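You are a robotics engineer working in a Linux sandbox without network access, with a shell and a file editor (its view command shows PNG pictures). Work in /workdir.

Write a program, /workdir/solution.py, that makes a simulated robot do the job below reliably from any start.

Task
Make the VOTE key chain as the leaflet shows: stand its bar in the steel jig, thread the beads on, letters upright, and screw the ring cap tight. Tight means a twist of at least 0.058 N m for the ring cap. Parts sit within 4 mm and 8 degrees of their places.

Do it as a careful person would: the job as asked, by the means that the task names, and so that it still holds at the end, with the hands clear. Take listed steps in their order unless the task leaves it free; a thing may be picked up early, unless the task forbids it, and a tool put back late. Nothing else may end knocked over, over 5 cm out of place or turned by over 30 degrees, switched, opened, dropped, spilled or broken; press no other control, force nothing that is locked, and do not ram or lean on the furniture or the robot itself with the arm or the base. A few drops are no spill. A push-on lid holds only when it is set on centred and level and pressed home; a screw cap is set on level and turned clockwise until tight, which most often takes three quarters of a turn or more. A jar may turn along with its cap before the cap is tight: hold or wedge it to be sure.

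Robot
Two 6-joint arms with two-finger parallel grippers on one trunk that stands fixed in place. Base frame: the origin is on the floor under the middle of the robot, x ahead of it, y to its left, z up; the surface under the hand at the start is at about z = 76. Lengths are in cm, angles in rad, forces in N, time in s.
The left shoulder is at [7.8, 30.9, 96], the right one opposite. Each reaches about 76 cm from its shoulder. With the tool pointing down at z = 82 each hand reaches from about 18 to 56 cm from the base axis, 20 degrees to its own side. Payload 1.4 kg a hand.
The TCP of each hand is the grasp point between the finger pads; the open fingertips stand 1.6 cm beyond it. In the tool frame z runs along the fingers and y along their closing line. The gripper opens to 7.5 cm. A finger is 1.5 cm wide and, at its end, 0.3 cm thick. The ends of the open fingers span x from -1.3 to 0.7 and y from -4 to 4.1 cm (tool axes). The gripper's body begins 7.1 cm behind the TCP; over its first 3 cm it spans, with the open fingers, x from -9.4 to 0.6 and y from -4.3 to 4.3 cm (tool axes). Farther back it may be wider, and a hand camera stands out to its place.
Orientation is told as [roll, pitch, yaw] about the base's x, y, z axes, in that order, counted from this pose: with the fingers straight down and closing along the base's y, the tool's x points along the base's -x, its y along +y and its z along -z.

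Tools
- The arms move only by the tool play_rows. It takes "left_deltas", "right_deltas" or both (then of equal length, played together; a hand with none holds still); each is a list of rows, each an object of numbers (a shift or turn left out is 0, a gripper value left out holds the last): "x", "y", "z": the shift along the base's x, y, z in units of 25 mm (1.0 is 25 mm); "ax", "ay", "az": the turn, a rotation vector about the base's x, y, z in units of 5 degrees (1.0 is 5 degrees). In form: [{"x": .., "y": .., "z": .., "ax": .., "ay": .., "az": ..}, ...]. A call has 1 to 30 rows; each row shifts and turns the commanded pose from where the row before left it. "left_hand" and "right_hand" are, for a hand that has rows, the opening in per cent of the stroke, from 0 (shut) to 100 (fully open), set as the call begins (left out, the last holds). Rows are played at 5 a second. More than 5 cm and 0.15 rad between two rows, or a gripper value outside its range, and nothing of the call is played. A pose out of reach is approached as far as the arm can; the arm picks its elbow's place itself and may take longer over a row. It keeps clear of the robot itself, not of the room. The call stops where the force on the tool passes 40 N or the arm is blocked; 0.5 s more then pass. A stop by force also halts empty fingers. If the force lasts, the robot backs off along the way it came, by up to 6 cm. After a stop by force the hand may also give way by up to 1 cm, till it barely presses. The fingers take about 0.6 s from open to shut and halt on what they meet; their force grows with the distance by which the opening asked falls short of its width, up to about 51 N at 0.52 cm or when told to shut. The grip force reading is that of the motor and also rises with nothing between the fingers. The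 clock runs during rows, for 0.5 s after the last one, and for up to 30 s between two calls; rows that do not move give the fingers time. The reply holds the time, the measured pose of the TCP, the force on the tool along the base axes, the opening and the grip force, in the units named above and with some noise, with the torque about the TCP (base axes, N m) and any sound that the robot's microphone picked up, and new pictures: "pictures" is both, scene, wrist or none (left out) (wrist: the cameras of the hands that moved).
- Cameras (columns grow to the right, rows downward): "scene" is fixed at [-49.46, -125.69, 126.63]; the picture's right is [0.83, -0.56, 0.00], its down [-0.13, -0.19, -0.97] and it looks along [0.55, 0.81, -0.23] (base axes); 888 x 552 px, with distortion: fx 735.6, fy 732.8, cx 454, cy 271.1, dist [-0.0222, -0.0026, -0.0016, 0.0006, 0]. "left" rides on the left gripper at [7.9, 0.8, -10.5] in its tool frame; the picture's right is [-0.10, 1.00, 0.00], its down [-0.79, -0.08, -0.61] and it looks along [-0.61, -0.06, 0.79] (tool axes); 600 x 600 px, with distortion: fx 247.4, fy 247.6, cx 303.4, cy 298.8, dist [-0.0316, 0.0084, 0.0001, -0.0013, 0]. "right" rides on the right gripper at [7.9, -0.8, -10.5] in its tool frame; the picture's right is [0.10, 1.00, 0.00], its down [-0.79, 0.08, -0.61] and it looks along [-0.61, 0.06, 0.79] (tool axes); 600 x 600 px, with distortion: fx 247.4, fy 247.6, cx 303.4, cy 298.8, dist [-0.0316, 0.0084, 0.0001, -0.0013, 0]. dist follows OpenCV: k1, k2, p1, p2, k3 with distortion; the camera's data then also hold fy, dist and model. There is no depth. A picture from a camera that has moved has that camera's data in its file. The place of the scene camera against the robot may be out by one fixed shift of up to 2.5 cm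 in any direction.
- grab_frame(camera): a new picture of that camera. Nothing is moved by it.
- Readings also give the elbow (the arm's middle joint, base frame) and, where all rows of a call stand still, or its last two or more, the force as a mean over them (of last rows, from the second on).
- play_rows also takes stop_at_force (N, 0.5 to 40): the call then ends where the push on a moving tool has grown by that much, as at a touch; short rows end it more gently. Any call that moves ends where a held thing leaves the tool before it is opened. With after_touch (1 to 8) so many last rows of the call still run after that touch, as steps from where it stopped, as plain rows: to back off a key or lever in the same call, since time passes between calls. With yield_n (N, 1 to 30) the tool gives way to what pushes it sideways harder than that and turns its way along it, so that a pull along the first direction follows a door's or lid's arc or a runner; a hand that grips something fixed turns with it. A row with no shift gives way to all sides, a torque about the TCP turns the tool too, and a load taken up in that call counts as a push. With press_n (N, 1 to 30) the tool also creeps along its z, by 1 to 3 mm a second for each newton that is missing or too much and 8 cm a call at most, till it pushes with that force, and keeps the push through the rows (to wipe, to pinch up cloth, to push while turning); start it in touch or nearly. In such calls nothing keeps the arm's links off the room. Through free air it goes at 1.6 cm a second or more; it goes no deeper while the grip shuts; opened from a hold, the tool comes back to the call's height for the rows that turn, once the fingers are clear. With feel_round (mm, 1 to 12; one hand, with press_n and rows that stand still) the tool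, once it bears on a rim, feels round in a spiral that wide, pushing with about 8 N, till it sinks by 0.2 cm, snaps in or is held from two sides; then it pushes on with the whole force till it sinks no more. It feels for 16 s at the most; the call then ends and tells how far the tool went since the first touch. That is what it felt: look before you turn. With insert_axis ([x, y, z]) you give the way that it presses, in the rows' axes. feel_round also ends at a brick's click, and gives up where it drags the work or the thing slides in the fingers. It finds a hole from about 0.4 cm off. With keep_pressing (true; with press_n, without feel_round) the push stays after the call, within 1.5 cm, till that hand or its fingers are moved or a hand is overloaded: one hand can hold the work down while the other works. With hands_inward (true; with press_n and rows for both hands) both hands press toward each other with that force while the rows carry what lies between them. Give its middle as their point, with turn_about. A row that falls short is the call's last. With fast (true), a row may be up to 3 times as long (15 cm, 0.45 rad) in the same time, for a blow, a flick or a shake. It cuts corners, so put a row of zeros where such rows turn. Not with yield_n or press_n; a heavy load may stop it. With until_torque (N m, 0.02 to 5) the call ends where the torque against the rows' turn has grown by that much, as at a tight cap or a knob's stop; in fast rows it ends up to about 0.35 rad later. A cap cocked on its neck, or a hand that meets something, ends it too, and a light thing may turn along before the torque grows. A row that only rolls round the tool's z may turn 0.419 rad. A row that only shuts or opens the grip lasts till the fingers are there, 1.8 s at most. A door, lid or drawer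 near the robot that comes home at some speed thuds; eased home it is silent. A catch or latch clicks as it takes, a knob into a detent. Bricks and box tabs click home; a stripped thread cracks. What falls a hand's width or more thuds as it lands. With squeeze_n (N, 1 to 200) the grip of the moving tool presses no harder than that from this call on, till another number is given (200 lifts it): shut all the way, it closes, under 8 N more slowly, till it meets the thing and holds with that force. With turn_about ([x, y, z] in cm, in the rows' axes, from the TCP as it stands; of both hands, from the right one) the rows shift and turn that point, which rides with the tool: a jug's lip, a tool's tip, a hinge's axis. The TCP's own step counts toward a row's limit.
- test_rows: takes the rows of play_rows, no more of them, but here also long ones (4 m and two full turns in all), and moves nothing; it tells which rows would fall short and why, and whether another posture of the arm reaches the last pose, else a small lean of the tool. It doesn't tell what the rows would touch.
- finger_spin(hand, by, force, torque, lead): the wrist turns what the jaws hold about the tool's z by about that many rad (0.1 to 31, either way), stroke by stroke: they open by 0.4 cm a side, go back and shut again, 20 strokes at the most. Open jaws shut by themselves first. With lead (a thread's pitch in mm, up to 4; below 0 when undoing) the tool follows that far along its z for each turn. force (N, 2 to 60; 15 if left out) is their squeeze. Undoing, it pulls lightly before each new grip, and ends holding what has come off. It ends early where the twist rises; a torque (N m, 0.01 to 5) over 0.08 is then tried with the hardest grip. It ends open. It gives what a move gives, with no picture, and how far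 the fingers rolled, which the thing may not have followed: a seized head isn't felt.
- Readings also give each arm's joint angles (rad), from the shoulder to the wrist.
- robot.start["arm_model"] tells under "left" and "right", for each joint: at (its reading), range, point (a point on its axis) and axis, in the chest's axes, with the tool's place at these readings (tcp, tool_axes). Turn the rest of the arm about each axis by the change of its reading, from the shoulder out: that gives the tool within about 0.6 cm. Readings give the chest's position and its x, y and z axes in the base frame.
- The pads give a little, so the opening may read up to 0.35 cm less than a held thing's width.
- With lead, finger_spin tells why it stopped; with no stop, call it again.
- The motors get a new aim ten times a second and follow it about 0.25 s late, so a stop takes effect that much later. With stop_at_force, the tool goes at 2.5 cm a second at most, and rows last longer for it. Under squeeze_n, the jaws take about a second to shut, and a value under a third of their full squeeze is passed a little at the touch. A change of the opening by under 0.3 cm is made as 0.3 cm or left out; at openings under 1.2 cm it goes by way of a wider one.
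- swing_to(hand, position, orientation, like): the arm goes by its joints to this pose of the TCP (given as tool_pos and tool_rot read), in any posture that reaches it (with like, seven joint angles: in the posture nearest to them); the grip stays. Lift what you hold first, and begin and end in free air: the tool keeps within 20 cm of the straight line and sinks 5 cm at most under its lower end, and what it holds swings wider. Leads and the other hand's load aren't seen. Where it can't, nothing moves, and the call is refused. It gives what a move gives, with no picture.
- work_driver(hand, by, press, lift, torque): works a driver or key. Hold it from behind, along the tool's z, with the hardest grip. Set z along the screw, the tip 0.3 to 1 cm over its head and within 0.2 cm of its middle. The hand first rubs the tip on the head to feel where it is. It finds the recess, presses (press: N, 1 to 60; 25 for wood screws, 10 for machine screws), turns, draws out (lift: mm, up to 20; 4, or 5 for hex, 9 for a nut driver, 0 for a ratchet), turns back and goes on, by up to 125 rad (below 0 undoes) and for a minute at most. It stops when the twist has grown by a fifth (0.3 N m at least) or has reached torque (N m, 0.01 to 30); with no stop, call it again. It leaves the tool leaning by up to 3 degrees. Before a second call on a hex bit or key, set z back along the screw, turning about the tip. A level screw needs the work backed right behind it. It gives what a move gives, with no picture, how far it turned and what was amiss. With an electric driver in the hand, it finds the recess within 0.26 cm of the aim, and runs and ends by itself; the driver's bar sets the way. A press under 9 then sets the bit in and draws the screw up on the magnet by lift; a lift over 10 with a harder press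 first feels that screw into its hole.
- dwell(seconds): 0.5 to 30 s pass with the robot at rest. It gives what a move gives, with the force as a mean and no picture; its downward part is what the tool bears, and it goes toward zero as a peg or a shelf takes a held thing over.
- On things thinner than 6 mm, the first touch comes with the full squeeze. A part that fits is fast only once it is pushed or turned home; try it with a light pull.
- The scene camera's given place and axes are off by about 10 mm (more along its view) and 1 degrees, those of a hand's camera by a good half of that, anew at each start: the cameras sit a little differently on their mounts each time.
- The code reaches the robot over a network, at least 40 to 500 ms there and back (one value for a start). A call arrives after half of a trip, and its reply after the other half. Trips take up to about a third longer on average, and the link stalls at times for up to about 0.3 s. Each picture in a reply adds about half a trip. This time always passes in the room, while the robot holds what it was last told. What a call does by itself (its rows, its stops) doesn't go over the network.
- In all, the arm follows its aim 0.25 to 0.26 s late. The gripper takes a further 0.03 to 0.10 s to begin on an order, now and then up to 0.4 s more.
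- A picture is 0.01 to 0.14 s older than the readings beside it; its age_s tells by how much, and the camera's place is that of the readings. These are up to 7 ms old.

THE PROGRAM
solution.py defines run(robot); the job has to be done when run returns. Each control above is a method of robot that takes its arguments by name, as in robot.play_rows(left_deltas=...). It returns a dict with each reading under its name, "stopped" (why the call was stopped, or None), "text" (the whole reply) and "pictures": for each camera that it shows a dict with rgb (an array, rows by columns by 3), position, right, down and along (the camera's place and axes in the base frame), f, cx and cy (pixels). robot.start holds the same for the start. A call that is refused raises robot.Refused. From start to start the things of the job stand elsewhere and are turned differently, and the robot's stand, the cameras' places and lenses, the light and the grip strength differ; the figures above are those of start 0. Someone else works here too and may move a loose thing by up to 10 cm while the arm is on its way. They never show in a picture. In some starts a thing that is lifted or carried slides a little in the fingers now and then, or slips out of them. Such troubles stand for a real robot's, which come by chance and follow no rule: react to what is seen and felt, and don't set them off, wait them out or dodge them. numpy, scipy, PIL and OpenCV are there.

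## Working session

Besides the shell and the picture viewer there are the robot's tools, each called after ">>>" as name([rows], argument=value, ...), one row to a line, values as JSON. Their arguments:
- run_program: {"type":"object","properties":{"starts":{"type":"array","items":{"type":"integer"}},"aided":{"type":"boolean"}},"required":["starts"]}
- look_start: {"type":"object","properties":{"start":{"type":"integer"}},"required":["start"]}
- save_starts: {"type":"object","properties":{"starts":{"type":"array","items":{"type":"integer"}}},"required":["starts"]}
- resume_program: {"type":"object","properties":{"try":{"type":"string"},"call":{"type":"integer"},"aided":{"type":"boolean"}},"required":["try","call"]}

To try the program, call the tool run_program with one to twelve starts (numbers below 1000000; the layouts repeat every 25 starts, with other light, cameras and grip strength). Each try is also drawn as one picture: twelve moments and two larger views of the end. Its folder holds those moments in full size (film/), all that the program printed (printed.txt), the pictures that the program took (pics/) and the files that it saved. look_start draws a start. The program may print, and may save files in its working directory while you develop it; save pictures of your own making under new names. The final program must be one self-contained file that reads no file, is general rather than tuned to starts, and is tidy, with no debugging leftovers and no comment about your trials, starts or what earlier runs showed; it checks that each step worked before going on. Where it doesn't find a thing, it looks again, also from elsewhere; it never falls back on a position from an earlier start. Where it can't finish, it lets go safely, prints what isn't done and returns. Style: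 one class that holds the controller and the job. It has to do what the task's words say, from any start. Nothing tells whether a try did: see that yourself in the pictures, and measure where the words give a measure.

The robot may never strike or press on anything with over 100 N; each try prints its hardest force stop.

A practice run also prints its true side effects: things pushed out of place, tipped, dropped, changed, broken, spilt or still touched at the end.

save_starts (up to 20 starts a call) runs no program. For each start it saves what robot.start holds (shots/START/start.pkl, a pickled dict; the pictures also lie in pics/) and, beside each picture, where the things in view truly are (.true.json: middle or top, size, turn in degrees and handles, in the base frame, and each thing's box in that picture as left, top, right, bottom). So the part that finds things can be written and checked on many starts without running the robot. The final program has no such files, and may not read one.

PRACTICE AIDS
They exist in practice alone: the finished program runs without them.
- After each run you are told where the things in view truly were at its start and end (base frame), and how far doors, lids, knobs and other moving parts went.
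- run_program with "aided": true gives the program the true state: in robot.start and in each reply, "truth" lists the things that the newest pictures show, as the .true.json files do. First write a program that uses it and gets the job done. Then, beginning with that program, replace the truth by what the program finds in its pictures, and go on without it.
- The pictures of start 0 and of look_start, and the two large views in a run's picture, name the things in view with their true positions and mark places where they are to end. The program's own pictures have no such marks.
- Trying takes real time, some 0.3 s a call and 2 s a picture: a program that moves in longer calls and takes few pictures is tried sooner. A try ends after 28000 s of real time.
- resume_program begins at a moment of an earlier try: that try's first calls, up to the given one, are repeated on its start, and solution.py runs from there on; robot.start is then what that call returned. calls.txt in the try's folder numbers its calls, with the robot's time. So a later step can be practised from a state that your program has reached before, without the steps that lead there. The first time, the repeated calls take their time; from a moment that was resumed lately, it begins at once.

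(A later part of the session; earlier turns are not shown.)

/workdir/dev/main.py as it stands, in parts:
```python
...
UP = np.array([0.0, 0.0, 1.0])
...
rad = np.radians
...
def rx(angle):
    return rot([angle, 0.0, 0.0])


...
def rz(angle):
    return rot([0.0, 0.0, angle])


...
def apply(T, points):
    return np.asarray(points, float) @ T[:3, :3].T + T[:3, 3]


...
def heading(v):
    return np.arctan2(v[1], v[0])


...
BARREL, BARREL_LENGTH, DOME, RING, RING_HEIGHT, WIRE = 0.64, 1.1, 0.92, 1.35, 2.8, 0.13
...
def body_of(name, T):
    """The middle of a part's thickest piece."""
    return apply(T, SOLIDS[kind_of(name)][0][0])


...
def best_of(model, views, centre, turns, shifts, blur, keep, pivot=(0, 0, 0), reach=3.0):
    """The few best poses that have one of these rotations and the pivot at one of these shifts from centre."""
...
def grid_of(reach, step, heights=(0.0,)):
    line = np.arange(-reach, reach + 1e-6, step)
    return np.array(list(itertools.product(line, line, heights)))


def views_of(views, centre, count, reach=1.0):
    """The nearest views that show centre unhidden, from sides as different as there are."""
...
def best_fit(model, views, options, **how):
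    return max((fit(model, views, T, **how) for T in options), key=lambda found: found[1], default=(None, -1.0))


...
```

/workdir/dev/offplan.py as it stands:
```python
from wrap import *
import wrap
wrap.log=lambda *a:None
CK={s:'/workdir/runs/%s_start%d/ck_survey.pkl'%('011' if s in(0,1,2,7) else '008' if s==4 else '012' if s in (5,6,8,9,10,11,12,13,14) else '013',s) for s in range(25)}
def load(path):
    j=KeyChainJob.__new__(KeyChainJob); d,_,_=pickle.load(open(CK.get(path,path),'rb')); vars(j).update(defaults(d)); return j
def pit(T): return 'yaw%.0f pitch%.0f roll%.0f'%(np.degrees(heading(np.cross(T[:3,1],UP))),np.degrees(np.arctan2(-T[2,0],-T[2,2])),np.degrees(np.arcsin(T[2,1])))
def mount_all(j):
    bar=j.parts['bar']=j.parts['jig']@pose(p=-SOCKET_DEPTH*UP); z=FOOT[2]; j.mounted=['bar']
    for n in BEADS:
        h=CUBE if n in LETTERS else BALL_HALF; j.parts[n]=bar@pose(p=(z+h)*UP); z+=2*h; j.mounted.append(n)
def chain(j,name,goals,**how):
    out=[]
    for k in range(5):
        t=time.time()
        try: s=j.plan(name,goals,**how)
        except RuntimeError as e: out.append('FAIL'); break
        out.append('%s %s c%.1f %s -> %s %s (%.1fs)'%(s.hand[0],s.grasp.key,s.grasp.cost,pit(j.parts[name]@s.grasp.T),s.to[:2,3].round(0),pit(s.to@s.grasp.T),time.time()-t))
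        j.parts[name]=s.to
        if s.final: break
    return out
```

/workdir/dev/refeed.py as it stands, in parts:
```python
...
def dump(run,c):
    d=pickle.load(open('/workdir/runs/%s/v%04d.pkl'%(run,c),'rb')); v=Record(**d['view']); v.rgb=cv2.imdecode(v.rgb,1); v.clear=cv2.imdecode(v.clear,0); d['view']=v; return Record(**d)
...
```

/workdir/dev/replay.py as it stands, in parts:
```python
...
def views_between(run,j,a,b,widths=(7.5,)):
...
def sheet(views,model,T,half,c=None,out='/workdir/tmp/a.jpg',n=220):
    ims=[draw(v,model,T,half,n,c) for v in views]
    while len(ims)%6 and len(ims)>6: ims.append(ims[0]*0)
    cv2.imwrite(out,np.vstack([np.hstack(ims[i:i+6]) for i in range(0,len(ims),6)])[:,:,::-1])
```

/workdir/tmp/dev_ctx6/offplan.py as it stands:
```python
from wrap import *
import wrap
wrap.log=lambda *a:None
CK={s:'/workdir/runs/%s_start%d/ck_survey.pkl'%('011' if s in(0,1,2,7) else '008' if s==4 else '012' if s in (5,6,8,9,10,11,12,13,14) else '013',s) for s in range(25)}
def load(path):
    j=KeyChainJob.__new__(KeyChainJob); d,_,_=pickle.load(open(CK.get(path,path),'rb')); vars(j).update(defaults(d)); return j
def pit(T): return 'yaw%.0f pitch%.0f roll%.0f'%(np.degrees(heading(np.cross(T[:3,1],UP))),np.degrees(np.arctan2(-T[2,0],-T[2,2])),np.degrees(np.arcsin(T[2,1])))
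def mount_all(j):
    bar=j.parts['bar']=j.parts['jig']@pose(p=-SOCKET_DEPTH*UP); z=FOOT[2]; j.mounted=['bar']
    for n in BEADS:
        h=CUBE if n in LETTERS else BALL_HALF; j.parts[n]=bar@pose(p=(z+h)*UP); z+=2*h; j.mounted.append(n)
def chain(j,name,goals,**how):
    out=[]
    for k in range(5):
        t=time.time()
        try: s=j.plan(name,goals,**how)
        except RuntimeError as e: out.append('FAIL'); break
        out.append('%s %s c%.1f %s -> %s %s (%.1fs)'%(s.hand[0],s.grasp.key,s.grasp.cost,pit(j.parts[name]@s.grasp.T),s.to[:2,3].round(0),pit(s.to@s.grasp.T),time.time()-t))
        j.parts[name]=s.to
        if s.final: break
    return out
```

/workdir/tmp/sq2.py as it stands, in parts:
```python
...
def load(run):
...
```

View /workdir/tmp/a.jpg

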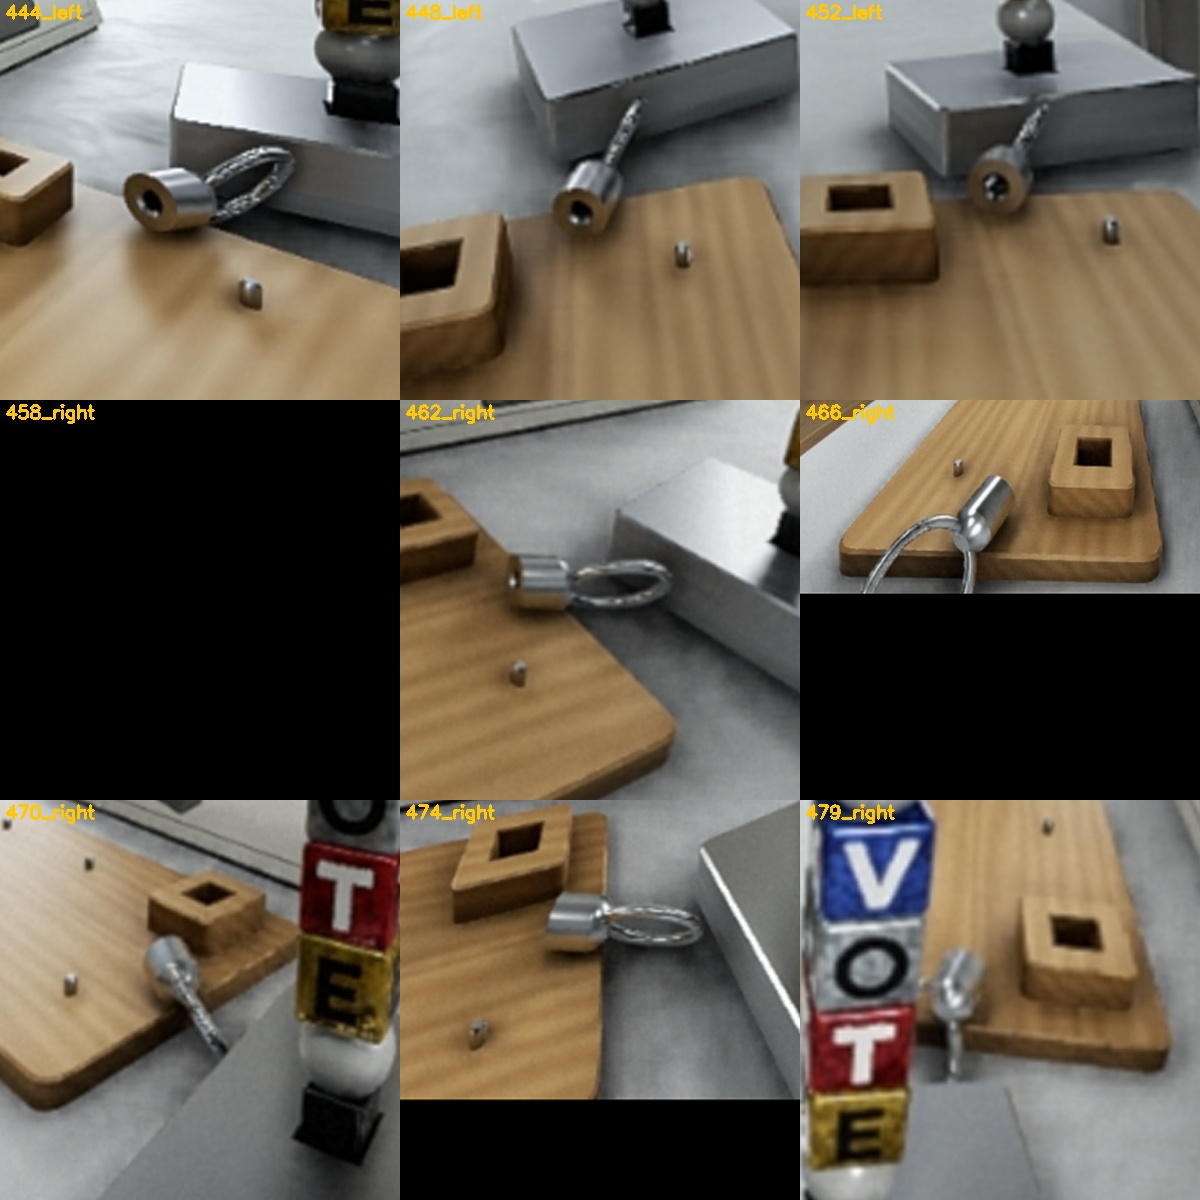

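```bash
cd /workdir; cat dev/p2b.py; sed -n 60,400p dev/p2.py
```

```text
# ---------------------------------------------------------------- finding things on the bench

CUBE_SIDES = np.array([np.eye(3), rx(np.pi)] + [rz(k * np.pi / 2) @ rx(np.pi / 2) for k in range(4)])


def blobs(mask, places):
    """The places (x, y) of each patch of a mask, the largest first."""
    labels, count = ndimage.label(mask)
    return sorted((places[labels == k + 1][:, :2] for k in range(count)), key=len, reverse=True)


def rectangle(points):
    """The middle, length, breadth and heading of the smallest rectangle round points."""
    middle, (a, b), angle = cv2.minAreaRect(np.float32(points))
    return np.array(middle), max(a, b), min(a, b), rad(angle) + (np.pi / 2 if b > a else 0.0)


def opened(mask, size):
    return cv2.morphologyEx(np.uint8(mask), cv2.MORPH_OPEN, np.ones((size, size), np.uint8))


def find_board(views):
    """The pose of the wooden board, or None."""
    top = TABLE + BOARD[2]
    image, places = plan_view(views, *BENCH, top, 0.2)
    wood = (image[..., 0] - image[..., 2]) / (image.sum(-1) + 0.1) > 0.1
    for patch in blobs(opened(wood, 9), places):
        middle, length, breadth, yaw = rectangle(patch)
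        if abs(length - BOARD[0]) < 3 and abs(breadth - BOARD[1]) < 2.5:
            T = pose(rz(yaw), [*middle, top])
            T = fit(board_model, views_of(views, T[:3, 3], 10, 4.0), T, blurs=(0.8, 0.5, 0.3, 0.15, 0.1))[0]
            ends = [T, T @ pose(rz(np.pi))]
            blocks = [fit(block_model, views_of(views, apply(end, BLOCK_AT), 6), end, (0, 0, 0, 0.1, 0.1, 0.1))[1]
                      for end in ends]
            return ends[int(np.argmax(blocks))]
    return None


def find_table(views):
    """A frame on the table's front edge with x away from the robot, and rows (x, y, how far it is bare all round)."""
    image, places = plan_view(views, *BENCH, TABLE, 0.25)
    light, tint = image.mean(-1), (image[..., 0] - image[..., 2]) / (image.sum(-1) + 0.1)
    labels, _ = ndimage.label(opened((light > 0.6) & (np.abs(tint) < 0.06), 5))
    bare = (labels > 0) & (np.bincount(labels.ravel())[labels] > 2400)
    front = places[bare.argmax(0), np.arange(bare.shape[1])][bare.any(0)]
    slope, start = stats.siegelslopes(front[:, 0], front[:, 1])
    room = 0.25 * ndimage.distance_transform_edt(np.pad(bare, 1))[1:-1, 1:-1]
    return pose(rz(-np.arctan(slope)), [start, 0.0, TABLE]), np.c_[places[::4, ::4, :2].reshape(-1, 2), room[::4, ::4].ravel()]


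def triangulate(views, pairs):
    """The places of matched features that were seen from clearly different directions."""
    places = []
    for i, j, rays_i, rays_j in pairs:
        A, B = views[i].T, views[j].T
        a, b, base = rays_i @ A[:3, :3].T, rays_j @ B[:3, :3].T, B[:3, 3] - A[:3, 3]
        cosine = (a * b).sum(1)
        along = (a @ base - cosine * (b @ base)) / (1 - cosine ** 2 + 1e-9)
        good = (np.abs(epipolar(A, B, rays_i, rays_j)[0]) < 0.8) & (cosine < np.cos(rad(10))) & (along > 3)
        places.append((A[:3, 3] + a * along[:, None])[good])
    return np.vstack(places)


def find_plane(points, normal, within, width):
    """The unit normal, near the given one, and the points of the plane that holds most of the points."""
    random, best = np.random.default_rng(0), points[:0]
    for a, b, c in points[random.integers(len(points), size=(600, 3))]:
        tried = unit(np.cross(b - a, c - a))
        if abs(tried @ normal) > np.cos(within):
            best = max(best, points[np.abs((points - a) @ tried) < width], key=len)
    if len(best) < 20:
        return None, best
    for _ in range(3):
        middle = best.mean(0)
        found = np.linalg.eigh(np.cov(best.T))[1][:, 0]
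        best = points[np.abs((points - middle) @ found) < width]
    return found * np.sign(found @ normal), best


def find_leaflet(views, points, board):
    """The pose of the leaflet that stands behind the board, or None."""
    behind = points - board[:3, 3]
    behind = points[(behind[:, 0] > 0) & (behind[:, 0] < 30) & (behind[:, 2] > 1) & (behind[:, 2] < 32)]
    normal, sheet = find_plane(behind, ry(LEAFLET_LEAN)[:, 0], 0.4, 0.25) if len(behind) > 20 else (None, None)
    if normal is None:
        return None
    R = rz(heading(normal)) @ ry(LEAFLET_LEAN)
    foot = sheet.mean(0) - R[:, 2] * (sheet[:, 2].mean() - TABLE) / R[2, 2]
    middle = np.array([0.0, 0.0, 10.0])
    seen = views_of(views, foot + R @ middle, 8, 4.0)
    shifts = np.outer(np.arange(-16, 16, 0.3), R[:, 1])
    T = best_of(leaflet_model, seen, foot + R @ middle, [R], shifts, 0.5, 1, middle, 38.0)[0]
    return fit(leaflet_model, seen, T, SLIDING, blurs=(0.4, 0.2))[0]


def sweep(model, views, tiles, turns, heights, blur, size):
    """Poses on square tiles of the bench where a thing of this size seems to be, the likeliest first."""
    shifts, found = grid_of(TILE / 2, blur, heights), []
    for centre in tiles:
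        patches = close_ups(views_of(views, centre, 6), centre, 0.8 * TILE + size, blur)
        for R in turns if len(patches) > 1 else ():
            scores = agreement(model, patches, pose(R, centre), np.broadcast_to(R, (len(shifts), 3, 3)), centre + shifts)
            found += [(scores[k], pose(R, centre + shifts[k])) for k in np.argsort(-scores)[:150] if scores[k] > 0.1]
    poses = []
    for _, T in sorted(found, key=lambda pair: -pair[0]):
        if all(np.hypot(*(T[:2, 3] - other[:2, 3])) > 1.3 * size for other in poses):
            poses.append(T)
    return poses


def best_fit(model, views, options, **how):
    return max((fit(model, views, T, **how) for T in options), key=lambda found: found[1], default=(None, -1.0))


def find_jig(views, tiles, empty, guesses):
    """The jig's pose, at one of the guesses or on the tiles, and how well it fits."""
    model, turns = functools.partial(jig_model, empty=empty), [rz(a) for a in rad(np.arange(0, 180, 15))]

    def options():
        yield from guesses
        yield from sweep(model, views, tiles, turns, (TABLE + JIG[2] - tiles[0][2],), 0.5, 5.0)[:12]

    best = (None, -1.0)
    for T in options():
        if len(seen := views_of(views, T[:3, 3], 7, 2.0)) > 1:
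            best = max(best, fit(model, seen, T, SLIDING, blurs=(0.4, 0.2, 0.1, 0.06)), key=lambda found: found[1])
        if best[1] > 0.42:
            break
    return best


def colour_at(views, centre):
    """The white-balanced colour of a bead's body at centre."""
    colours = []
    for view in views:
        spots = [circle(centre, view.T[:3, 3] - centre, radius, 16)[:, :3] for radius in (0.4, 0.65)]
        colours.append(sample(view.rgb, project(view, np.vstack(spots))) / white_of(view))
    return np.vstack(colours)


def kinds_for(colours):
    """The kinds of part that may show these colours."""
    red, green, blue = (colours / (colours.sum(1, keepdims=True) + 0.05)).T
    if np.mean((red > 0.5) & (green < 0.26)) > 0.25:
        return ["T"]
    if np.mean(blue > 0.43) > 0.25:
        return ["V"]
    if np.mean(colours.max(1) < 0.22) > 0.45:
        return ["bar", "O", "E"]
    return ["E"] if np.mean(blue < 0.16) > 0.4 else ["round", "O", "cap", "E"]


def search(name, views, centre):
    """The pose of a part that lies, stands or leans with its body near centre, and how well it fits."""
    model, kind = model_of(name), kind_of(name)
    near, close = grid_of(0.4, 0.2, (-0.4, 0.0, 0.4)), grid_of(0.1, 0.1, (-0.1, 0.0, 0.1))
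    if kind == "cube":
        leans = [np.eye(3)] + [rz(a) @ rx(rad(25)) @ rz(-a) for a in rad(np.arange(0, 360, 60))]
        turns = [lean @ rz(a) for lean in leans for a in rad(np.arange(0, 90, 15))]
        blanks = [fit(blank_model, views, T, blurs=(0.15,))[0] for T in best_of(blank_model, views, centre, turns, near, 0.2, 3)]
        options = [T for blank in blanks
                   for T in best_of(model, views, blank[:3, 3], blank[:3, :3] @ CUBE_SIDES, close, 0.12, 2)]
        return best_fit(model, views, options)
    if kind == "round":
        turns = [np.eye(3)] + [rz(a) @ rx(rad(tilt)) for tilt, step in ((25, 60), (50, 30), (78, 18))
                               for a in rad(np.arange(0, 360, step))]
        options = best_of(model, views, centre, turns, grid_of(0.5, 0.1), 0.12, 4)
        return best_fit(model, views, options, sway=(0.5, 0.5, 0.5, 0.3, 0.3, 0.07), blurs=(0.12, 0.06))
    if kind == "cap":
        turns = [rz(a) @ rx(rad(tilt)) @ rz(rad(roll)) for a in rad(np.arange(0, 360, 15))
                 for tilt, roll in ((0, 0), (80, 0), (98, 0), (113, 0), (95, -25), (95, 25))]
        options = [T for body in (0.7, RING_HEIGHT)
                   for T in best_of(model, views, centre, turns, near * 1.5, 0.22, 3, body * UP, 5.0)]
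        return best_fit(model, views, options)
    upright = [rz(a) for a in rad(np.arange(0, 90, 15))]
    fallen = [rz(a) @ rx(rad(tilt)) for a in rad(np.arange(0, 360, 6)) for tilt in (92, 102)]
    finds = []
    for turns in (upright, fallen):
        model = resting_model(name, turns[0])
        options = [T for body in (1.0, 1.8) for T in best_of(model, views, centre, turns, near, 0.25, 2, body * UP, 13.0)]
        finds.append(best_fit(model, views, options))
    return max(finds, key=lambda found: found[1])


def best_first(finds):
    return sorted(finds, key=lambda find: -find.score)


def squared_up(name, T):
    """T without its tilt, where the part rests nearly flat on one of its faces."""
    axes = T[:3, :3].T if kind_of(name) == "cube" else T[None, :3, 2]
    axis = axes[np.abs(axes[:, 2]).argmax()]
    axis = axis * np.sign(axis[2])
    within = {"cube": 10, "round": 14}.get(kind_of(name), 5)
    return pose(turn_onto(axis, UP) @ T[:3, :3], T[:3, 3]) if angle_between(axis, UP) < rad(within) else T
    a, b = np.asarray(a, float), np.asarray(b, float)
    count = max(1, round(norm(b - a) / gap))
    along = (np.arange(count)[:, None] + 0.5) / count
    return np.hstack([a + along * (b - a), np.tile(np.r_[(b - a) / count, light, plain], (count, 1))])


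def outline(points, gap, light=0.0, plain=1.0):
    return np.vstack([edge(a, b, gap, light, plain) for a, b in zip(points, np.roll(points, -1, axis=0))])


def circle(centre, axis, radius, count, light=0.0, plain=1.0):
    """A circle, anticlockwise as seen from where axis points."""
    axis = unit(np.asarray(axis, float))
    u = unit(np.cross(axis, [0.31, 0.83, 0.47]))
    v = np.cross(axis, u)
    angles = np.arange(count)[:, None] * 2 * np.pi / count
    spokes, ways = np.cos(angles) * u + np.sin(angles) * v, np.cos(angles) * v - np.sin(angles) * u
    return np.hstack([centre + radius * spokes, ways * radius * 2 * np.pi / count, np.tile([light, plain], (count, 1))])


def box_edges(eye, centre, size, gap, rim=(0.0, 1.0), brim=(0.0, 0.4), rounding=0.0):
    """A box's edges, with one pair of weights for its outline and one for edges between two faces in view."""
    half, centre, rows = np.array(size) / 2, np.array(centre, float), []
    for k, (i, j) in enumerate(((1, 2), (2, 0), (0, 1))):
        for si, sj in itertools.product((-1, 1), repeat=2):
            seen = int(si * (eye[i] - centre[i]) > half[i]) + int(sj * (eye[j] - centre[j]) > half[j])
            if seen:
                middle, way = centre.copy(), np.eye(3)[k] * (half[k] - 2 * rounding)
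                middle[[i, j]] += si * (half[i] - 0.3 * rounding), sj * (half[j] - 0.3 * rounding)
                inside = centre + (seen == 2) * half[2] * UP
                way *= 1 if np.cross(way, inside - middle) @ (eye - middle) > 0 else -1
                weights = rim if seen == 1 else (0.0, brim[1]) if k == 2 else brim
                rows.append(edge(middle - way, middle + way, gap, *weights))
    return rows


def rod_edges(eye, low, high, radius, gap):
    """The two sides of a round rod on the z axis."""
    side = radius * unit(np.cross(UP, eye))
    return [edge(s * side + low * UP, s * side + high * UP, gap) for s in (-1, 1)]


@functools.cache
def cube_faces(letter):
    """Each face's normal and the edges of what is on it."""
    light, loops = LETTERS[letter]
    faces = [(s * UP, circle(s * (CUBE - SINK) * UP, s * UP, BORE, 10, -1.5, 0.0)) for s in (-1, 1)]
    for k in range(4):
        R = rz(k * np.pi / 2)
        strokes = [outline(np.c_[np.full(len(loop), CUBE), loop] @ R.T, 0.2, light, 0.0) for loop in loops]
        faces.append((R[:, 0], np.vstack(strokes)))
    return faces


def blank_model(eye):
    return np.vstack(box_edges(eye, (0, 0, 0), [2 * CUBE] * 3, 0.28, rounding=0.13))


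def cube_model(letter, eye):
    faces = [rows for normal, rows in cube_faces(letter) if normal @ unit(eye - CUBE * normal) > 0.2]
    return np.vstack(faces + [blank_model(eye)])


def sides_model(letter, eye):
    """A cube without its top and bottom, which its neighbours on the bar hide."""
    rows = cube_model(letter, eye)
    return rows[np.abs(rows[:, 2]) < CUBE - 0.1]


def lump_model(eye):
    return circle(np.zeros(3), eye, 0.93, 20)


def round_model(eye):
    rim = circle(np.zeros(3), eye, BALL, 32)
    rows = [rim[np.abs(rim[:, 2]) < BALL_HALF]]
    for s in (-1, 1):
        flat = circle(s * BALL_HALF * UP, s * UP, np.sqrt(BALL ** 2 - BALL_HALF ** 2), 16)
        rows.append(flat[(flat[:, :2] @ eye[:2] + flat[:, 2] * eye[2]) * np.sign(s * eye[2]) < 0])
        if s * unit(eye)[2] > 0.25:
            rows.append(circle(s * (BALL_HALF - SINK) * UP, s * UP, BORE, 12, -2.0, 0.0))
    return np.vstack(rows)


def cap_model(eye):
    wire = circle(RING_HEIGHT * UP, (0, 1, 0), RING, 28)
    wire = wire[wire[:, 2] > RING_HEIGHT - RING + 0.1]
    rows = rod_edges(eye, 0.05, BARREL_LENGTH, BARREL, 0.25)
    for s in (-1, 1):
        side = wire.copy()
        side[:, :3] += s * WIRE * unit(np.cross(wire[:, 3:6], eye - wire[:, :3]))
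        side[:, 7] = 0.7
        rows.append(side)
    rim, dome = circle(np.zeros(3), UP, BARREL - 0.02, 16), circle(DOME * UP, eye - DOME * UP, BARREL, 16)
    rows += [rim if eye[2] < 0 else rim[rim[:, :2] @ eye[:2] > 0], dome[dome[:, 2] > DOME + 0.05]]
    if unit(eye)[2] < -0.25:
        rows.append(circle(0.05 * UP, -UP, 0.22, 8, -1.0, 0.0))
    return np.vstack(rows)


def bar_model(hidden, eye, covered=FOOT[2]):
    """The bar with its foot hidden up to that height, and its shaft up to covered."""
    rows = rod_edges(eye, covered + 0.2, BAR_LENGTH - 0.15, SHAFT, 0.4)
    tip = circle((BAR_LENGTH - SHAFT) * UP, eye - BAR_LENGTH * UP, SHAFT, 12, 0.0, 2.0)
    rows.append(tip[tip[:, 2] > BAR_LENGTH - SHAFT])
    if hidden < FOOT[2]:
        size = (FOOT[0], FOOT[1], FOOT[2] - hidden)
        rows += box_edges(eye, (0, 0, (hidden + FOOT[2]) / 2), size, 0.2, (-0.9, 0.1), (0.0, 0.1), 0.04)
    return np.vstack(rows)


def stack_model(beads, covered, eye):
    """The bar's upper end and, counting for less, the beads near it: pairs of model and pose on the bar."""
    rows = [bar_model(FOOT[2], eye, covered)]
    for model, T in beads:
        part = model(apply(inv(T), eye))
        rows.append(np.c_[apply(T, part[:, :3]), part[:, 3:6] @ T[:3, :3].T, 0.3 * part[:, 6:]])
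    return np.vstack(rows)


def jig_model(eye, empty=True):
    rows = box_edges(eye, (0, 0, -JIG[2] / 2), JIG, 0.5, brim=(0.0, 1.0), rounding=0.12)
    rows = [part for part in rows if part[:, 2].max() > -0.2]
    square = SOCKET * np.array([(1, 1, 0), (-1, 1, 0), (-1, -1, 0), (1, -1, 0)])
    return np.vstack(rows + [outline(square, 0.25, -1.5, 0.5)] * empty)


def board_model(eye):
    return np.vstack(box_edges(eye, (0, 0, -BOARD[2] / 2), BOARD, 0.6, (-0.5, 0.5), (1.0, 0.0), 0.1))


def block_model(eye):
    return np.vstack(box_edges(eye, BLOCK_AT + BLOCK[2] / 2 * UP, BLOCK, 0.4, brim=(0.0, 1.0), rounding=0.12))


def leaflet_model(eye):
    """The sheet and its dark picture, in a frame on its foot with x toward its back."""
    half, height = LEAFLET[0] / 2, LEAFLET[1]
    sheet = [(0, half, 0.4), (0, -half, 0.4), (0, -half, height), (0, half, height)]
    picture = [(0, -5.45, 1.7), (0, -14.55, 1.7), (0, -14.55, 8.4), (0, -5.45, 8.4)]
    return np.vstack([outline(sheet, 1.5, 0.0, 0.3), outline(picture, 0.6, -1.0, 0.0)])


def model_of(name):
    if name in LETTERS:
        return functools.partial(cube_model, name)
    return {"round": round_model, "cap": cap_model, "jig": jig_model, "bar": functools.partial(bar_model, 0.0)}[kind_of(name)]


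def resting_model(name, T):
    """The model of a part that rests at T; an upright bar has its foot in a block."""
    return functools.partial(bar_model, BLOCK[2]) if name == "bar" and T[2, 2] > 0.9 else model_of(name)


# ---------------------------------------------------------------- fitting models to pictures

LOOSE, SLIDING = (0.5, 0.5, 0.5, 0.8, 0.8, 0.8), (0.0, 0.0, 0.3, 0.8, 0.8, 0.0)


def sight_axes(view, place):
    """The directions to the right, downward and away, as a view shows a place."""
    away = unit(place - view.T[:3, 3])
    right = unit(np.cross(view.T[:3, 1], away))
    return np.array([right, np.cross(away, right), away])


def extent(model, view, T):
    """The middle and the radius of a model, in its own frame."""
    points = model(apply(inv(T), view.T[:3, 3]))[:, :3]
    middle = (points.min(0) + points.max(0)) / 2
    return middle, norm(points - middle, axis=1).max()


def close_up(view, centre, reach, blur):
    """A view's surroundings of centre, squarely seen, as a field of edge directions blurred by blur."""
    eye = view.T[:3, 3]
    far = norm(centre - eye)
    pixel = far / view.lens[0][0, 0]
    step = max(blur / 1.5, pixel / 1.6)
    x, y, z = sight_axes(view, centre)
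    grid = np.arange(-int(reach / step), int(reach / step) + 1) * step
    pixels = project(view, centre + grid[None, :, None] * x + grid[:, None, None] * y).astype(np.float32)
    source = view.rgb if step < 1.2 * pixel else cv2.GaussianBlur(view.rgb, (0, 0), 0.5 * step / pixel)
    image = cv2.remap(source, pixels, None, cv2.INTER_CUBIC).astype(np.float32)
    clear = cv2.remap(view.clear, pixels, None, cv2.INTER_NEAREST)
    clear = cv2.erode(clear, np.ones((3, 3), np.uint8))
    if clear.mean() < 0.15:
        return None
    soft = max(0.45 * blur, 0.45 * pixel)
    image /= image[clear > 0].mean() + 10
    spread = np.hypot(soft, pixel) / step
    image = cv2.GaussianBlur(image, (0, 0), soft / step) - cv2.GaussianBlur(image, (0, 0), 2.3 * spread)
    gx, gy = (cv2.Sobel(image, cv2.CV_32F, *order, scale=0.31 * spread) for order in ((1, 0), (0, 1)))
    xx, yy, xy = (cv2.transform(a * b, np.full((1, 3), 1 / 3)) for a, b in ((gx, gx), (gy, gy), (gx, gy)))
    strength = np.sqrt(xx + yy) + 1e-6
    lx, ly = (cv2.transform(g, np.array([[0.3, 0.5, 0.2]])) for g in (gx, gy))
    plain, signed = clear / (strength * (strength + 0.12)), clear / (np.hypot(lx, ly) + 0.2)
    field = cv2.merge([(xx - yy) * plain, 2 * xy * plain, lx * signed, ly * signed])
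    if blur > pixel:
        field = cv2.GaussianBlur(field, (0, 0), 0.6 * blur / step)
    return Record(field=field, clear=clear, eye=eye, axes=np.array([x, y, z]), focal=far / step,
                  middle=(len(grid) - 1) / 2, weight=1 / (far + 5))


def agreement(model, patches, T, Rs, ps):
    """How well the model agrees with the close-ups, from about -1 to 1, at each of many poses near T."""
    total, mass = np.zeros(len(ps)), 1e-9
    for patch in patches:
        rows = model(apply(inv(T), patch.eye))
        local = (apply(T, rows[:, :3]) - patch.eye) @ patch.axes.T
        way = rows[:, 3:6] @ (patch.axes @ T[:3, :3]).T
        flat = way[:, :2] - way[:, 2:] * local[:, :2] / local[:, 2:]
        length = norm(flat, axis=1) + 1e-9
        nx, ny = flat[:, 1] / length, -flat[:, 0] / length
        mix = np.c_[rows[:, 7] * (nx * nx - ny * ny), rows[:, 7] * 2 * nx * ny, rows[:, 6] * nx, rows[:, 6] * ny]
        spots = np.float32(rows[:, :3]) @ np.float32(patch.axes @ Rs).transpose(0, 2, 1)
        spots += np.float32((ps - patch.eye) @ patch.axes.T)[:, None]
        pixels = spots[..., :2] * (np.float32(patch.focal) / spots[..., 2:]) + np.float32(patch.middle)
        values = cv2.remap(patch.field, pixels, None, cv2.INTER_LINEAR)
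        total += patch.weight * (values.reshape(len(ps), -1) @ np.float32(mix * length[:, None]).ravel())
        seen = sample(patch.clear, local[:, :2] * patch.focal / local[:, 2:] + patch.middle)
        mass += patch.weight * (length * (np.abs(rows[:, 6]) + rows[:, 7])) @ (0.15 + 0.85 * seen)
    return total / mass


def close_ups(views, centre, reach, blur):
    return [patch for view in views if (patch := close_up(view, centre, reach, blur))]


def fit(model, views, T, sway=LOOSE, blurs=(0.2, 0.1, 0.05), trust=0.012):
    """The model's pose near T and its agreement there; sway tells how far it may well be turned and shifted from T."""
    pivot, size = extent(model, views[0], T)
    random, mean, weights = np.random.default_rng(0), np.zeros(6), np.log(16.5 / np.arange(1, 17))
    weights /= weights.sum()

    def poses(tries):
        steps = np.atleast_2d(tries) * sway
        Rs = Rotation.from_rotvec(steps[:, :3]).as_matrix() @ T[:3, :3]
        return Rs, apply(T, pivot) + steps[:, 3:] - Rs @ pivot

    found, patches = T, []
    for blur in blurs:
        patches = close_ups(views, apply(found, pivot), 1.15 * size + 4 * blur + 0.3, blur)
        cover = np.diag(np.minimum(1.0, np.repeat([0.9 * blur / size, 0.8 * blur], 3) / (np.array(sway) + 1e-9)) ** 2)
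        for _ in range(9 if blur == blurs[-1] else 6):
            steps = random.standard_normal((32, 6)) @ np.linalg.cholesky(cover + 1e-10 * np.eye(6)).T
            steps = np.vstack([steps, -steps])
            doubt = trust * np.log1p(((mean + steps) ** 2).sum(1) / 3)
            best = steps[np.argsort(doubt - agreement(model, patches, found, *poses(mean + steps)))[:len(weights)]]
            mean, cover = mean + weights @ best, 0.35 * cover + 0.65 * (best.T * weights) @ best
            found = pose(*(part[0] for part in poses(mean)))
    return found, agreement(model, patches, found, *poses(mean))[0]


def track(model, view, T, shifts, trust=0.0):
    """The best shift of a model from T, within two given shifts either way, and its agreement there."""
    middle, size = extent(model, view, T)
    coarse, fine = (close_ups([view], apply(T, middle), 1.15 * size + 1.4, blur) for blur in (0.1, 0.05))
    best = np.zeros(2)
    for patches, line, weight in ((coarse + fine, np.linspace(-1, 1, 25), trust), (fine, np.linspace(-0.12, 0.12, 13), 0.0)):
        tries = best + np.array(list(itertools.product(line, line)))
        scores = agreement(model, patches, T, np.broadcast_to(T[:3, :3], (len(tries), 3, 3)), T[:3, 3] + tries @ shifts)
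        k = np.argmax(scores - 0.1 * (tries ** 2).sum(1) - weight * np.log1p((norm(tries @ shifts, axis=1) / 0.15) ** 2))
        best = tries[k]
    return best @ shifts, scores[k]


def misplacement(view, mark, across, upward, least=0.19):
    """The shift that makes a view show a mark just where it is thought to be, or None if it doesn't show it."""
    right, down, _ = sight_axes(view, apply(mark.T, mark.point))
    shift, score = track(mark.model, view, mark.T, np.array([across * right, upward * down]))
    return -shift if score > least + 0.17 * norm(shift) else None


def aligned(model, views, T):
    """The views, each shifted by the little that makes it show a model just at T."""
    shifts = [track(model, view, T, 0.4 * sight_axes(view, T[:3, 3])[:2])[0] for view in views]
    return [Record(**dict(vars(view), T=shifted(view.T, -shift))) for view, shift in zip(views, shifts)]


def turn_seen(model, views, T):
    """By how much a bead is turned from T about the vertical, by views that may each be placed a little off."""
    turns = rad(np.arange(-25, 26))
    scores = -0.001 * np.abs(turns)
    for patch in close_ups(aligned(model, views, T), T[:3, 3], 2.4, 0.05):
        places = T[:3, 3] + grid_of(0.1, 0.025)[:, :2] @ patch.axes[:2]
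        for k, turn in enumerate(turns):
            R = rz(turn) @ T[:3, :3]
            scores[k] += agreement(model, [patch], pose(R, T[:3, 3]), np.tile(R, (len(places), 1, 1)), places).max()
    return turns[scores.argmax()]


def masked(view, points):
    """The view without what lies within the outline of these points."""
    clear = cv2.fillConvexPoly(view.clear.copy(), cv2.convexHull(np.int32(np.round(project(view, points)))), 0)
    return Record(**dict(vars(view), clear=clear))


def best_of(model, views, centre, turns, shifts, blur, keep, pivot=(0, 0, 0), reach=3.0):
    """The few best poses that have one of these rotations and the pivot at one of these shifts from centre."""
    patches, found = close_ups(views, centre, reach, blur), []
    for R in turns:
        T = pose(R, centre - R @ pivot)
        scores = agreement(model, patches, T, np.broadcast_to(R, (len(shifts), 3, 3)), T[:3, 3] + shifts)
        found.append((scores.max(), shifted(T, shifts[scores.argmax()])))
    return [T for _, T in sorted(found, key=lambda pair: -pair[0])[:keep]]


def grid_of(reach, step, heights=(0.0,)):
    line = np.arange(-reach, reach + 1e-6, step)
    return np.array(list(itertools.product(line, line, heights)))


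def views_of(views, centre, count, reach=1.0):
    """The nearest views that show centre unhidden, from sides as different as there are."""
    ring = centre + reach * np.vstack([np.zeros(3), np.eye(3)[:2], -np.eye(3)[:2]])
    options = [view for view in views if sample(view.clear, project(view, ring)).mean() > 0.7]
    chosen = []
    while options and len(chosen) < count:
        def cost(view):
            sight = view.T[:3, 3] - centre
            apart = min([angle_between(sight, other.T[:3, 3] - centre) for other in chosen] + [0.5])
            return np.log(norm(sight)) - apart + 2 * max(0.0, 0.45 - unit(sight)[2])
        chosen.append(options.pop(int(np.argmin([cost(view) for view in options]))))
    return chosen


def plan_view(views, low, high, height, step, share=0.5):
    """The plane at this height from above (rows along x), white balanced, and the place of each of its pixels."""
    xs, ys = np.arange(low[0], high[0], step), np.arange(low[1], high[1], step)
    places = np.stack(np.broadcast_arrays(xs[:, None], ys[None, :], height), axis=-1)
    layers, merits = [], []
    for view in views:
        pixels = project(view, places).astype(np.float32)
        sight = view.T[:3, 3] - places
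        far = norm(sight, axis=-1)
        merit = cv2.remap(view.clear, pixels, None, cv2.INTER_NEAREST) * (sight[..., 2] / far) ** 3 / far ** 2
        layers.append(cv2.remap(view.rgb, pixels, None, cv2.INTER_LINEAR) / white_of(view))
        merits.append(np.float32(merit))
    merits = np.array(merits)
    merits = np.where(merits >= share * merits.max(0), merits, 0) + 1e-12
```

```bash
cd /workdir; cat dev/replay.py; cat dev/ed.py; ls dev/*.py | xargs -n1 basename | tr '\n' ' '
```

```text
# rebuilds a run's first survey from its pictures (cached in tmp/map_RUN.pkl) and loads its dumped views
from offplan import *
import json,wrap as W
def pic(run,name):
    f='/workdir/runs/%s/pics/%s'%(run,name); d=json.load(open(f+'.json')); d['rgb']=cv2.imread(f+'.png')[:,:,::-1].copy(); return d
def rebuild(run):
    c='/workdir/tmp/map_%s.pkl'%run
    if os.path.exists(c):
        j=KeyChainJob.__new__(KeyChainJob); vars(j).update(pickle.load(open(c,'rb'))); return j
    ck=glob.glob('/workdir/runs/%s/ck_survey0_*.pkl'%run)[0]; j=load(ck); n=int(ck.split('_')[-1][:-4]); old=j.board; G=j.G
    views=[]
    for f in sorted(glob.glob('/workdir/runs/%s/pics/*.json'%run)):
        name=os.path.basename(f)[:-5]; k,h=name.split('_')[:2]
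        if 0<int(k)<=n+1 and h in HANDS:
            p=pic(run,name); q=joints_for(camera_pose(p)@inv(j.mount[h]),h)
            views.append(Record(hand=h,rgb=p['rgb'],lens=j.lens[h],q=q,mount=j.mount[h],T=j.tool_at(h,q)@j.eye(h),clear=hand_mask(j.lens[h],j.eye(h),7.5,j.size)))
    j.high,j.views,j.pairs=views[:14],[],[]
    j.take_in(views,(4,3,2,1.5,1,0.7,0.5,0.5))
    D=old@inv(j.board); j.level=D@j.level; j.shift_views(D); j.board=old
    pickle.dump(vars(j),open(c,'wb')); return j
def dumps(run):
    for f in sorted(glob.glob('/workdir/runs/%s/v0*.pkl'%run)):
        d=pickle.load(open(f,'rb')); v=Record(**d['view']); v.rgb=cv2.imdecode(v.rgb,1); v.clear=cv2.imdecode(v.clear,0); d['view']=v; d['call']=int(f[-8:-4]); yield Record(**d)
def truth_of(d,name,T):
    ts=[t for t in d.truth if t['name']==NAMES[name.split()[-1]]]
    return min(ts,key=lambda t:norm(mid(name,T)-apply(d.G,t['centre'])),default=None)
def views_between(run,j,a,b,widths=(7.5,)):
    views=[]; calls=[int(l.split()[0]) for l in open('/workdir/runs/%s/calls.txt'%run) if 'grab_frame' in l]
    fs=[f for f in sorted(glob.glob('/workdir/runs/%s/pics/*.json'%run),key=lambda f:int(os.path.basename(f).split('_')[0])) if not os.path.basename(f).startswith('000')]
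    for k,f in zip(calls[-len(fs):],fs):
        name=os.path.basename(f)[:-5]; h=name.split('_')[1]
        if a<k<=b and h in HANDS:
            p=pic(run,name); q=joints_for(camera_pose(p)@inv(j.mount[h]),h); j.bias[h]=np.zeros(3)
            m=np.minimum.reduce([hand_mask(j.lens[h],j.eye(h),w,j.size) for w in widths])
            views.append(Record(hand=h,rgb=p['rgb'],lens=j.lens[h],q=q,mount=j.mount[h],T=j.tool_at(h,q)@j.eye(h),clear=m))
    return views
def last_ck(run,call):
    return max((f for f in glob.glob('/workdir/runs/%s/ck_*.pkl'%run) if int(f.split('_')[-1][:-4])<=call),key=lambda f:int(f.split('_')[-1][:-4]))
def sheet(views,model,T,half,c=None,out='/workdir/tmp/a.jpg',n=220):
    ims=[draw(v,model,T,half,n,c) for v in views]
    while len(ims)%6 and len(ims)>6: ims.append(ims[0]*0)
    cv2.imwrite(out,np.vstack([np.hstack(ims[i:i+6]) for i in range(0,len(ims),6)])[:,:,::-1])
def sub(f,a,b,cnt=1):
    f='/workdir/dev/'+f; s=open(f).read(); assert a in s,(f,a); open(f,'w').write(s.replace(a,b,cnt))
def cut(f,a,b,new):
    f='/workdir/dev/'+f; s=open(f).read(); i=s.index(a); k=s.index(b,i) if b else len(s); open(f,'w').write(s[:i]+new+s[k:])
again.py ba.py bardry.py cal.py capdry.py capdry2.py e24.py e25.py e26.py e27.py e28.py e28b.py ed.py endview.py errfit.py fake.py feeds.py fing.py inhand.py kin.py lays.py main.py mklev.py mont.py moved.py off.py offplan.py olook.py ov.py p1.py p2.py p2b.py p3.py p4.py p5.py p6.py p7.py pushes.py pv.py refeed.py replay.py s1.py scores.py side2.py sidefit.py sidetest.py sideviews.py skews.py slides.py sol_dev.py sol_drop.py sol_mid.py sqdry.py swing.py swings.py synth.py truecam.py vw.py wrap.py yaws.py yawtest.py yawtest2.py zoom.py 
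```

```bash
cd /workdir; cat > dev/capfit.py <<'E'
from replay import *
run='060_start227'; j=load('/workdir/runs/%s/ck_survey7_441.pkl'%run)
V=views_between(run,j,20,200); print(len(V))
def info(T,s): return 's%.2f body%s tilt%.0f roll%.0f head%.0f'%(s,body_of('cap',T),np.degrees(np.arccos(T[2,2])),np.degrees(np.arctan2(T[2,0],abs(T[2,1]))),np.degrees(heading(T[:3,2])))
def search2(views,centre,poses):
    model=cap_model; near=grid_of(0.4,0.2,(-0.4,0.0,0.4))
    turns=[rz(a)@rx(rad(tilt))@rz(rad(roll)) for a in rad(np.arange(0,360,15)) for tilt,roll in poses]
    options=[T for body in (0.7,RING_HEIGHT) for T in best_of(model,views,centre,turns,near*1.5,0.22,3,body*UP,5.0)]
    return best_fit(model,views,options)
OLD=((0,0),(80,0),(98,0),(113,0),(95,-25),(95,25)); NEW=OLD+((95,-55),(95,55),(95,90))
c=np.array([50.9,-10.32,77.6])
for vs in (V[-3:],views_of(V[:-3],c,6)):
    for P in (OLD,NEW):
        t=time.time(); T,s=search2(vs,c,P); print(info(T,s),'%.1fs'%(time.time()-t))
sheet(V[-3:]+vs[:3],cap_model,T,3.0,apply(T,2*UP))
pickle.dump(T,open('/workdir/tmp/cap227.pkl','wb'))
E
cd dev; ../py capfit.py
```

```text
0Traceback (most recent call last):
  File "/workdir/dev/capfit.py", line 14, in <module>
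    t=time.time(); T,s=search2(vs,c,P); print(info(T,s),'%.1fs'%(time.time()-t))
                       ~~~~~~~^^^^^^^^
  File "/workdir/dev/capfit.py", line 9, in search2
    return best_fit(model,views,options)
  File "/workdir/dev/main.py", line 826, in best_fit
    return max((fit(model, views, T, **how) for T in options), key=lambda found: found[1], default=(None, -1.0))
  File "/workdir/dev/main.py", line 826, in <genexpr>
    return max((fit(model, views, T, **how) for T in options), key=lambda found: found[1], default=(None, -1.0))
                ~~~^^^^^^^^^^^^^^^^^^^^^^^^
  File "/workdir/dev/wrap.py", line 27, in fit_logged
    R,s=_fit(model,views,T,*a,**k)
        ~~~~^^^^^^^^^^^^^^^^^^^^^^
  File "/workdir/dev/main.py", line 594, in fit
    pivot, size = extent(model, views[0], T)
                                ~~~~~^^^
IndexError: list index out of range
```

View /workdir/tmp/a.jpg

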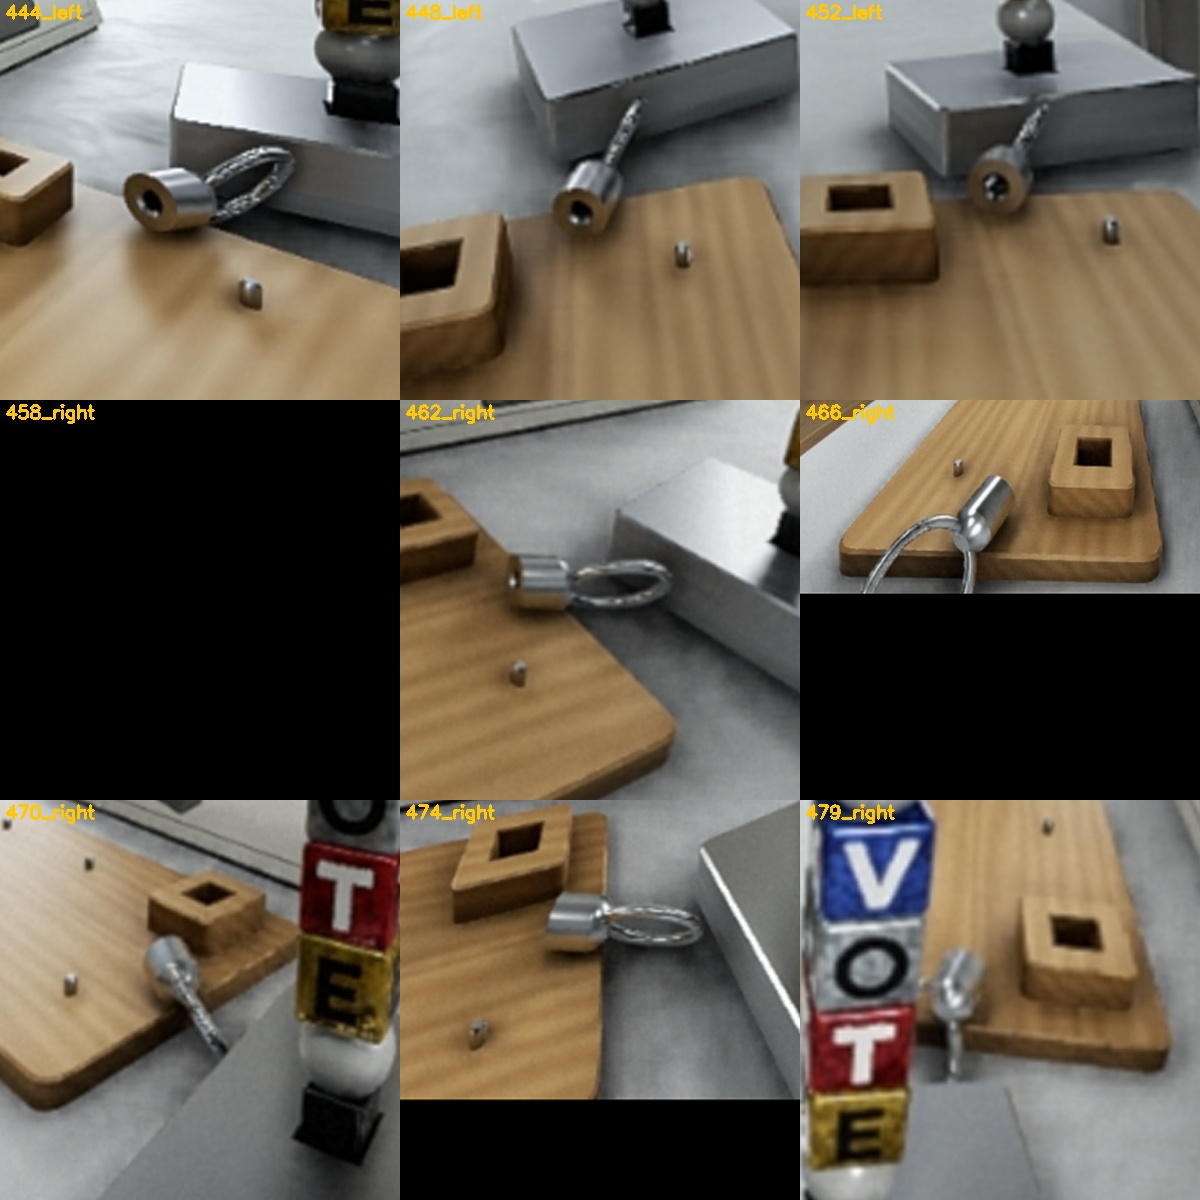

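```bash
cd /workdir/dev; sed -i 's/views_between(run,j,20,200)/views_between(run,j,350,500)/' capfit.py; ../py capfit.py
```

```text
47
s0.41 body[ 51.03 -10.5   77.3 ] tilt92 roll-57 head-109 1.6s
s0.39 body[ 51.15 -10.47  77.4 ] tilt92 roll-64 head-113 2.0s
s0.30 body[ 51.17 -10.48  77.45] tilt90 roll-45 head-106 3.1s
s0.33 body[ 51.17 -10.47  77.46] tilt91 roll-53 head-107 3.2s
```

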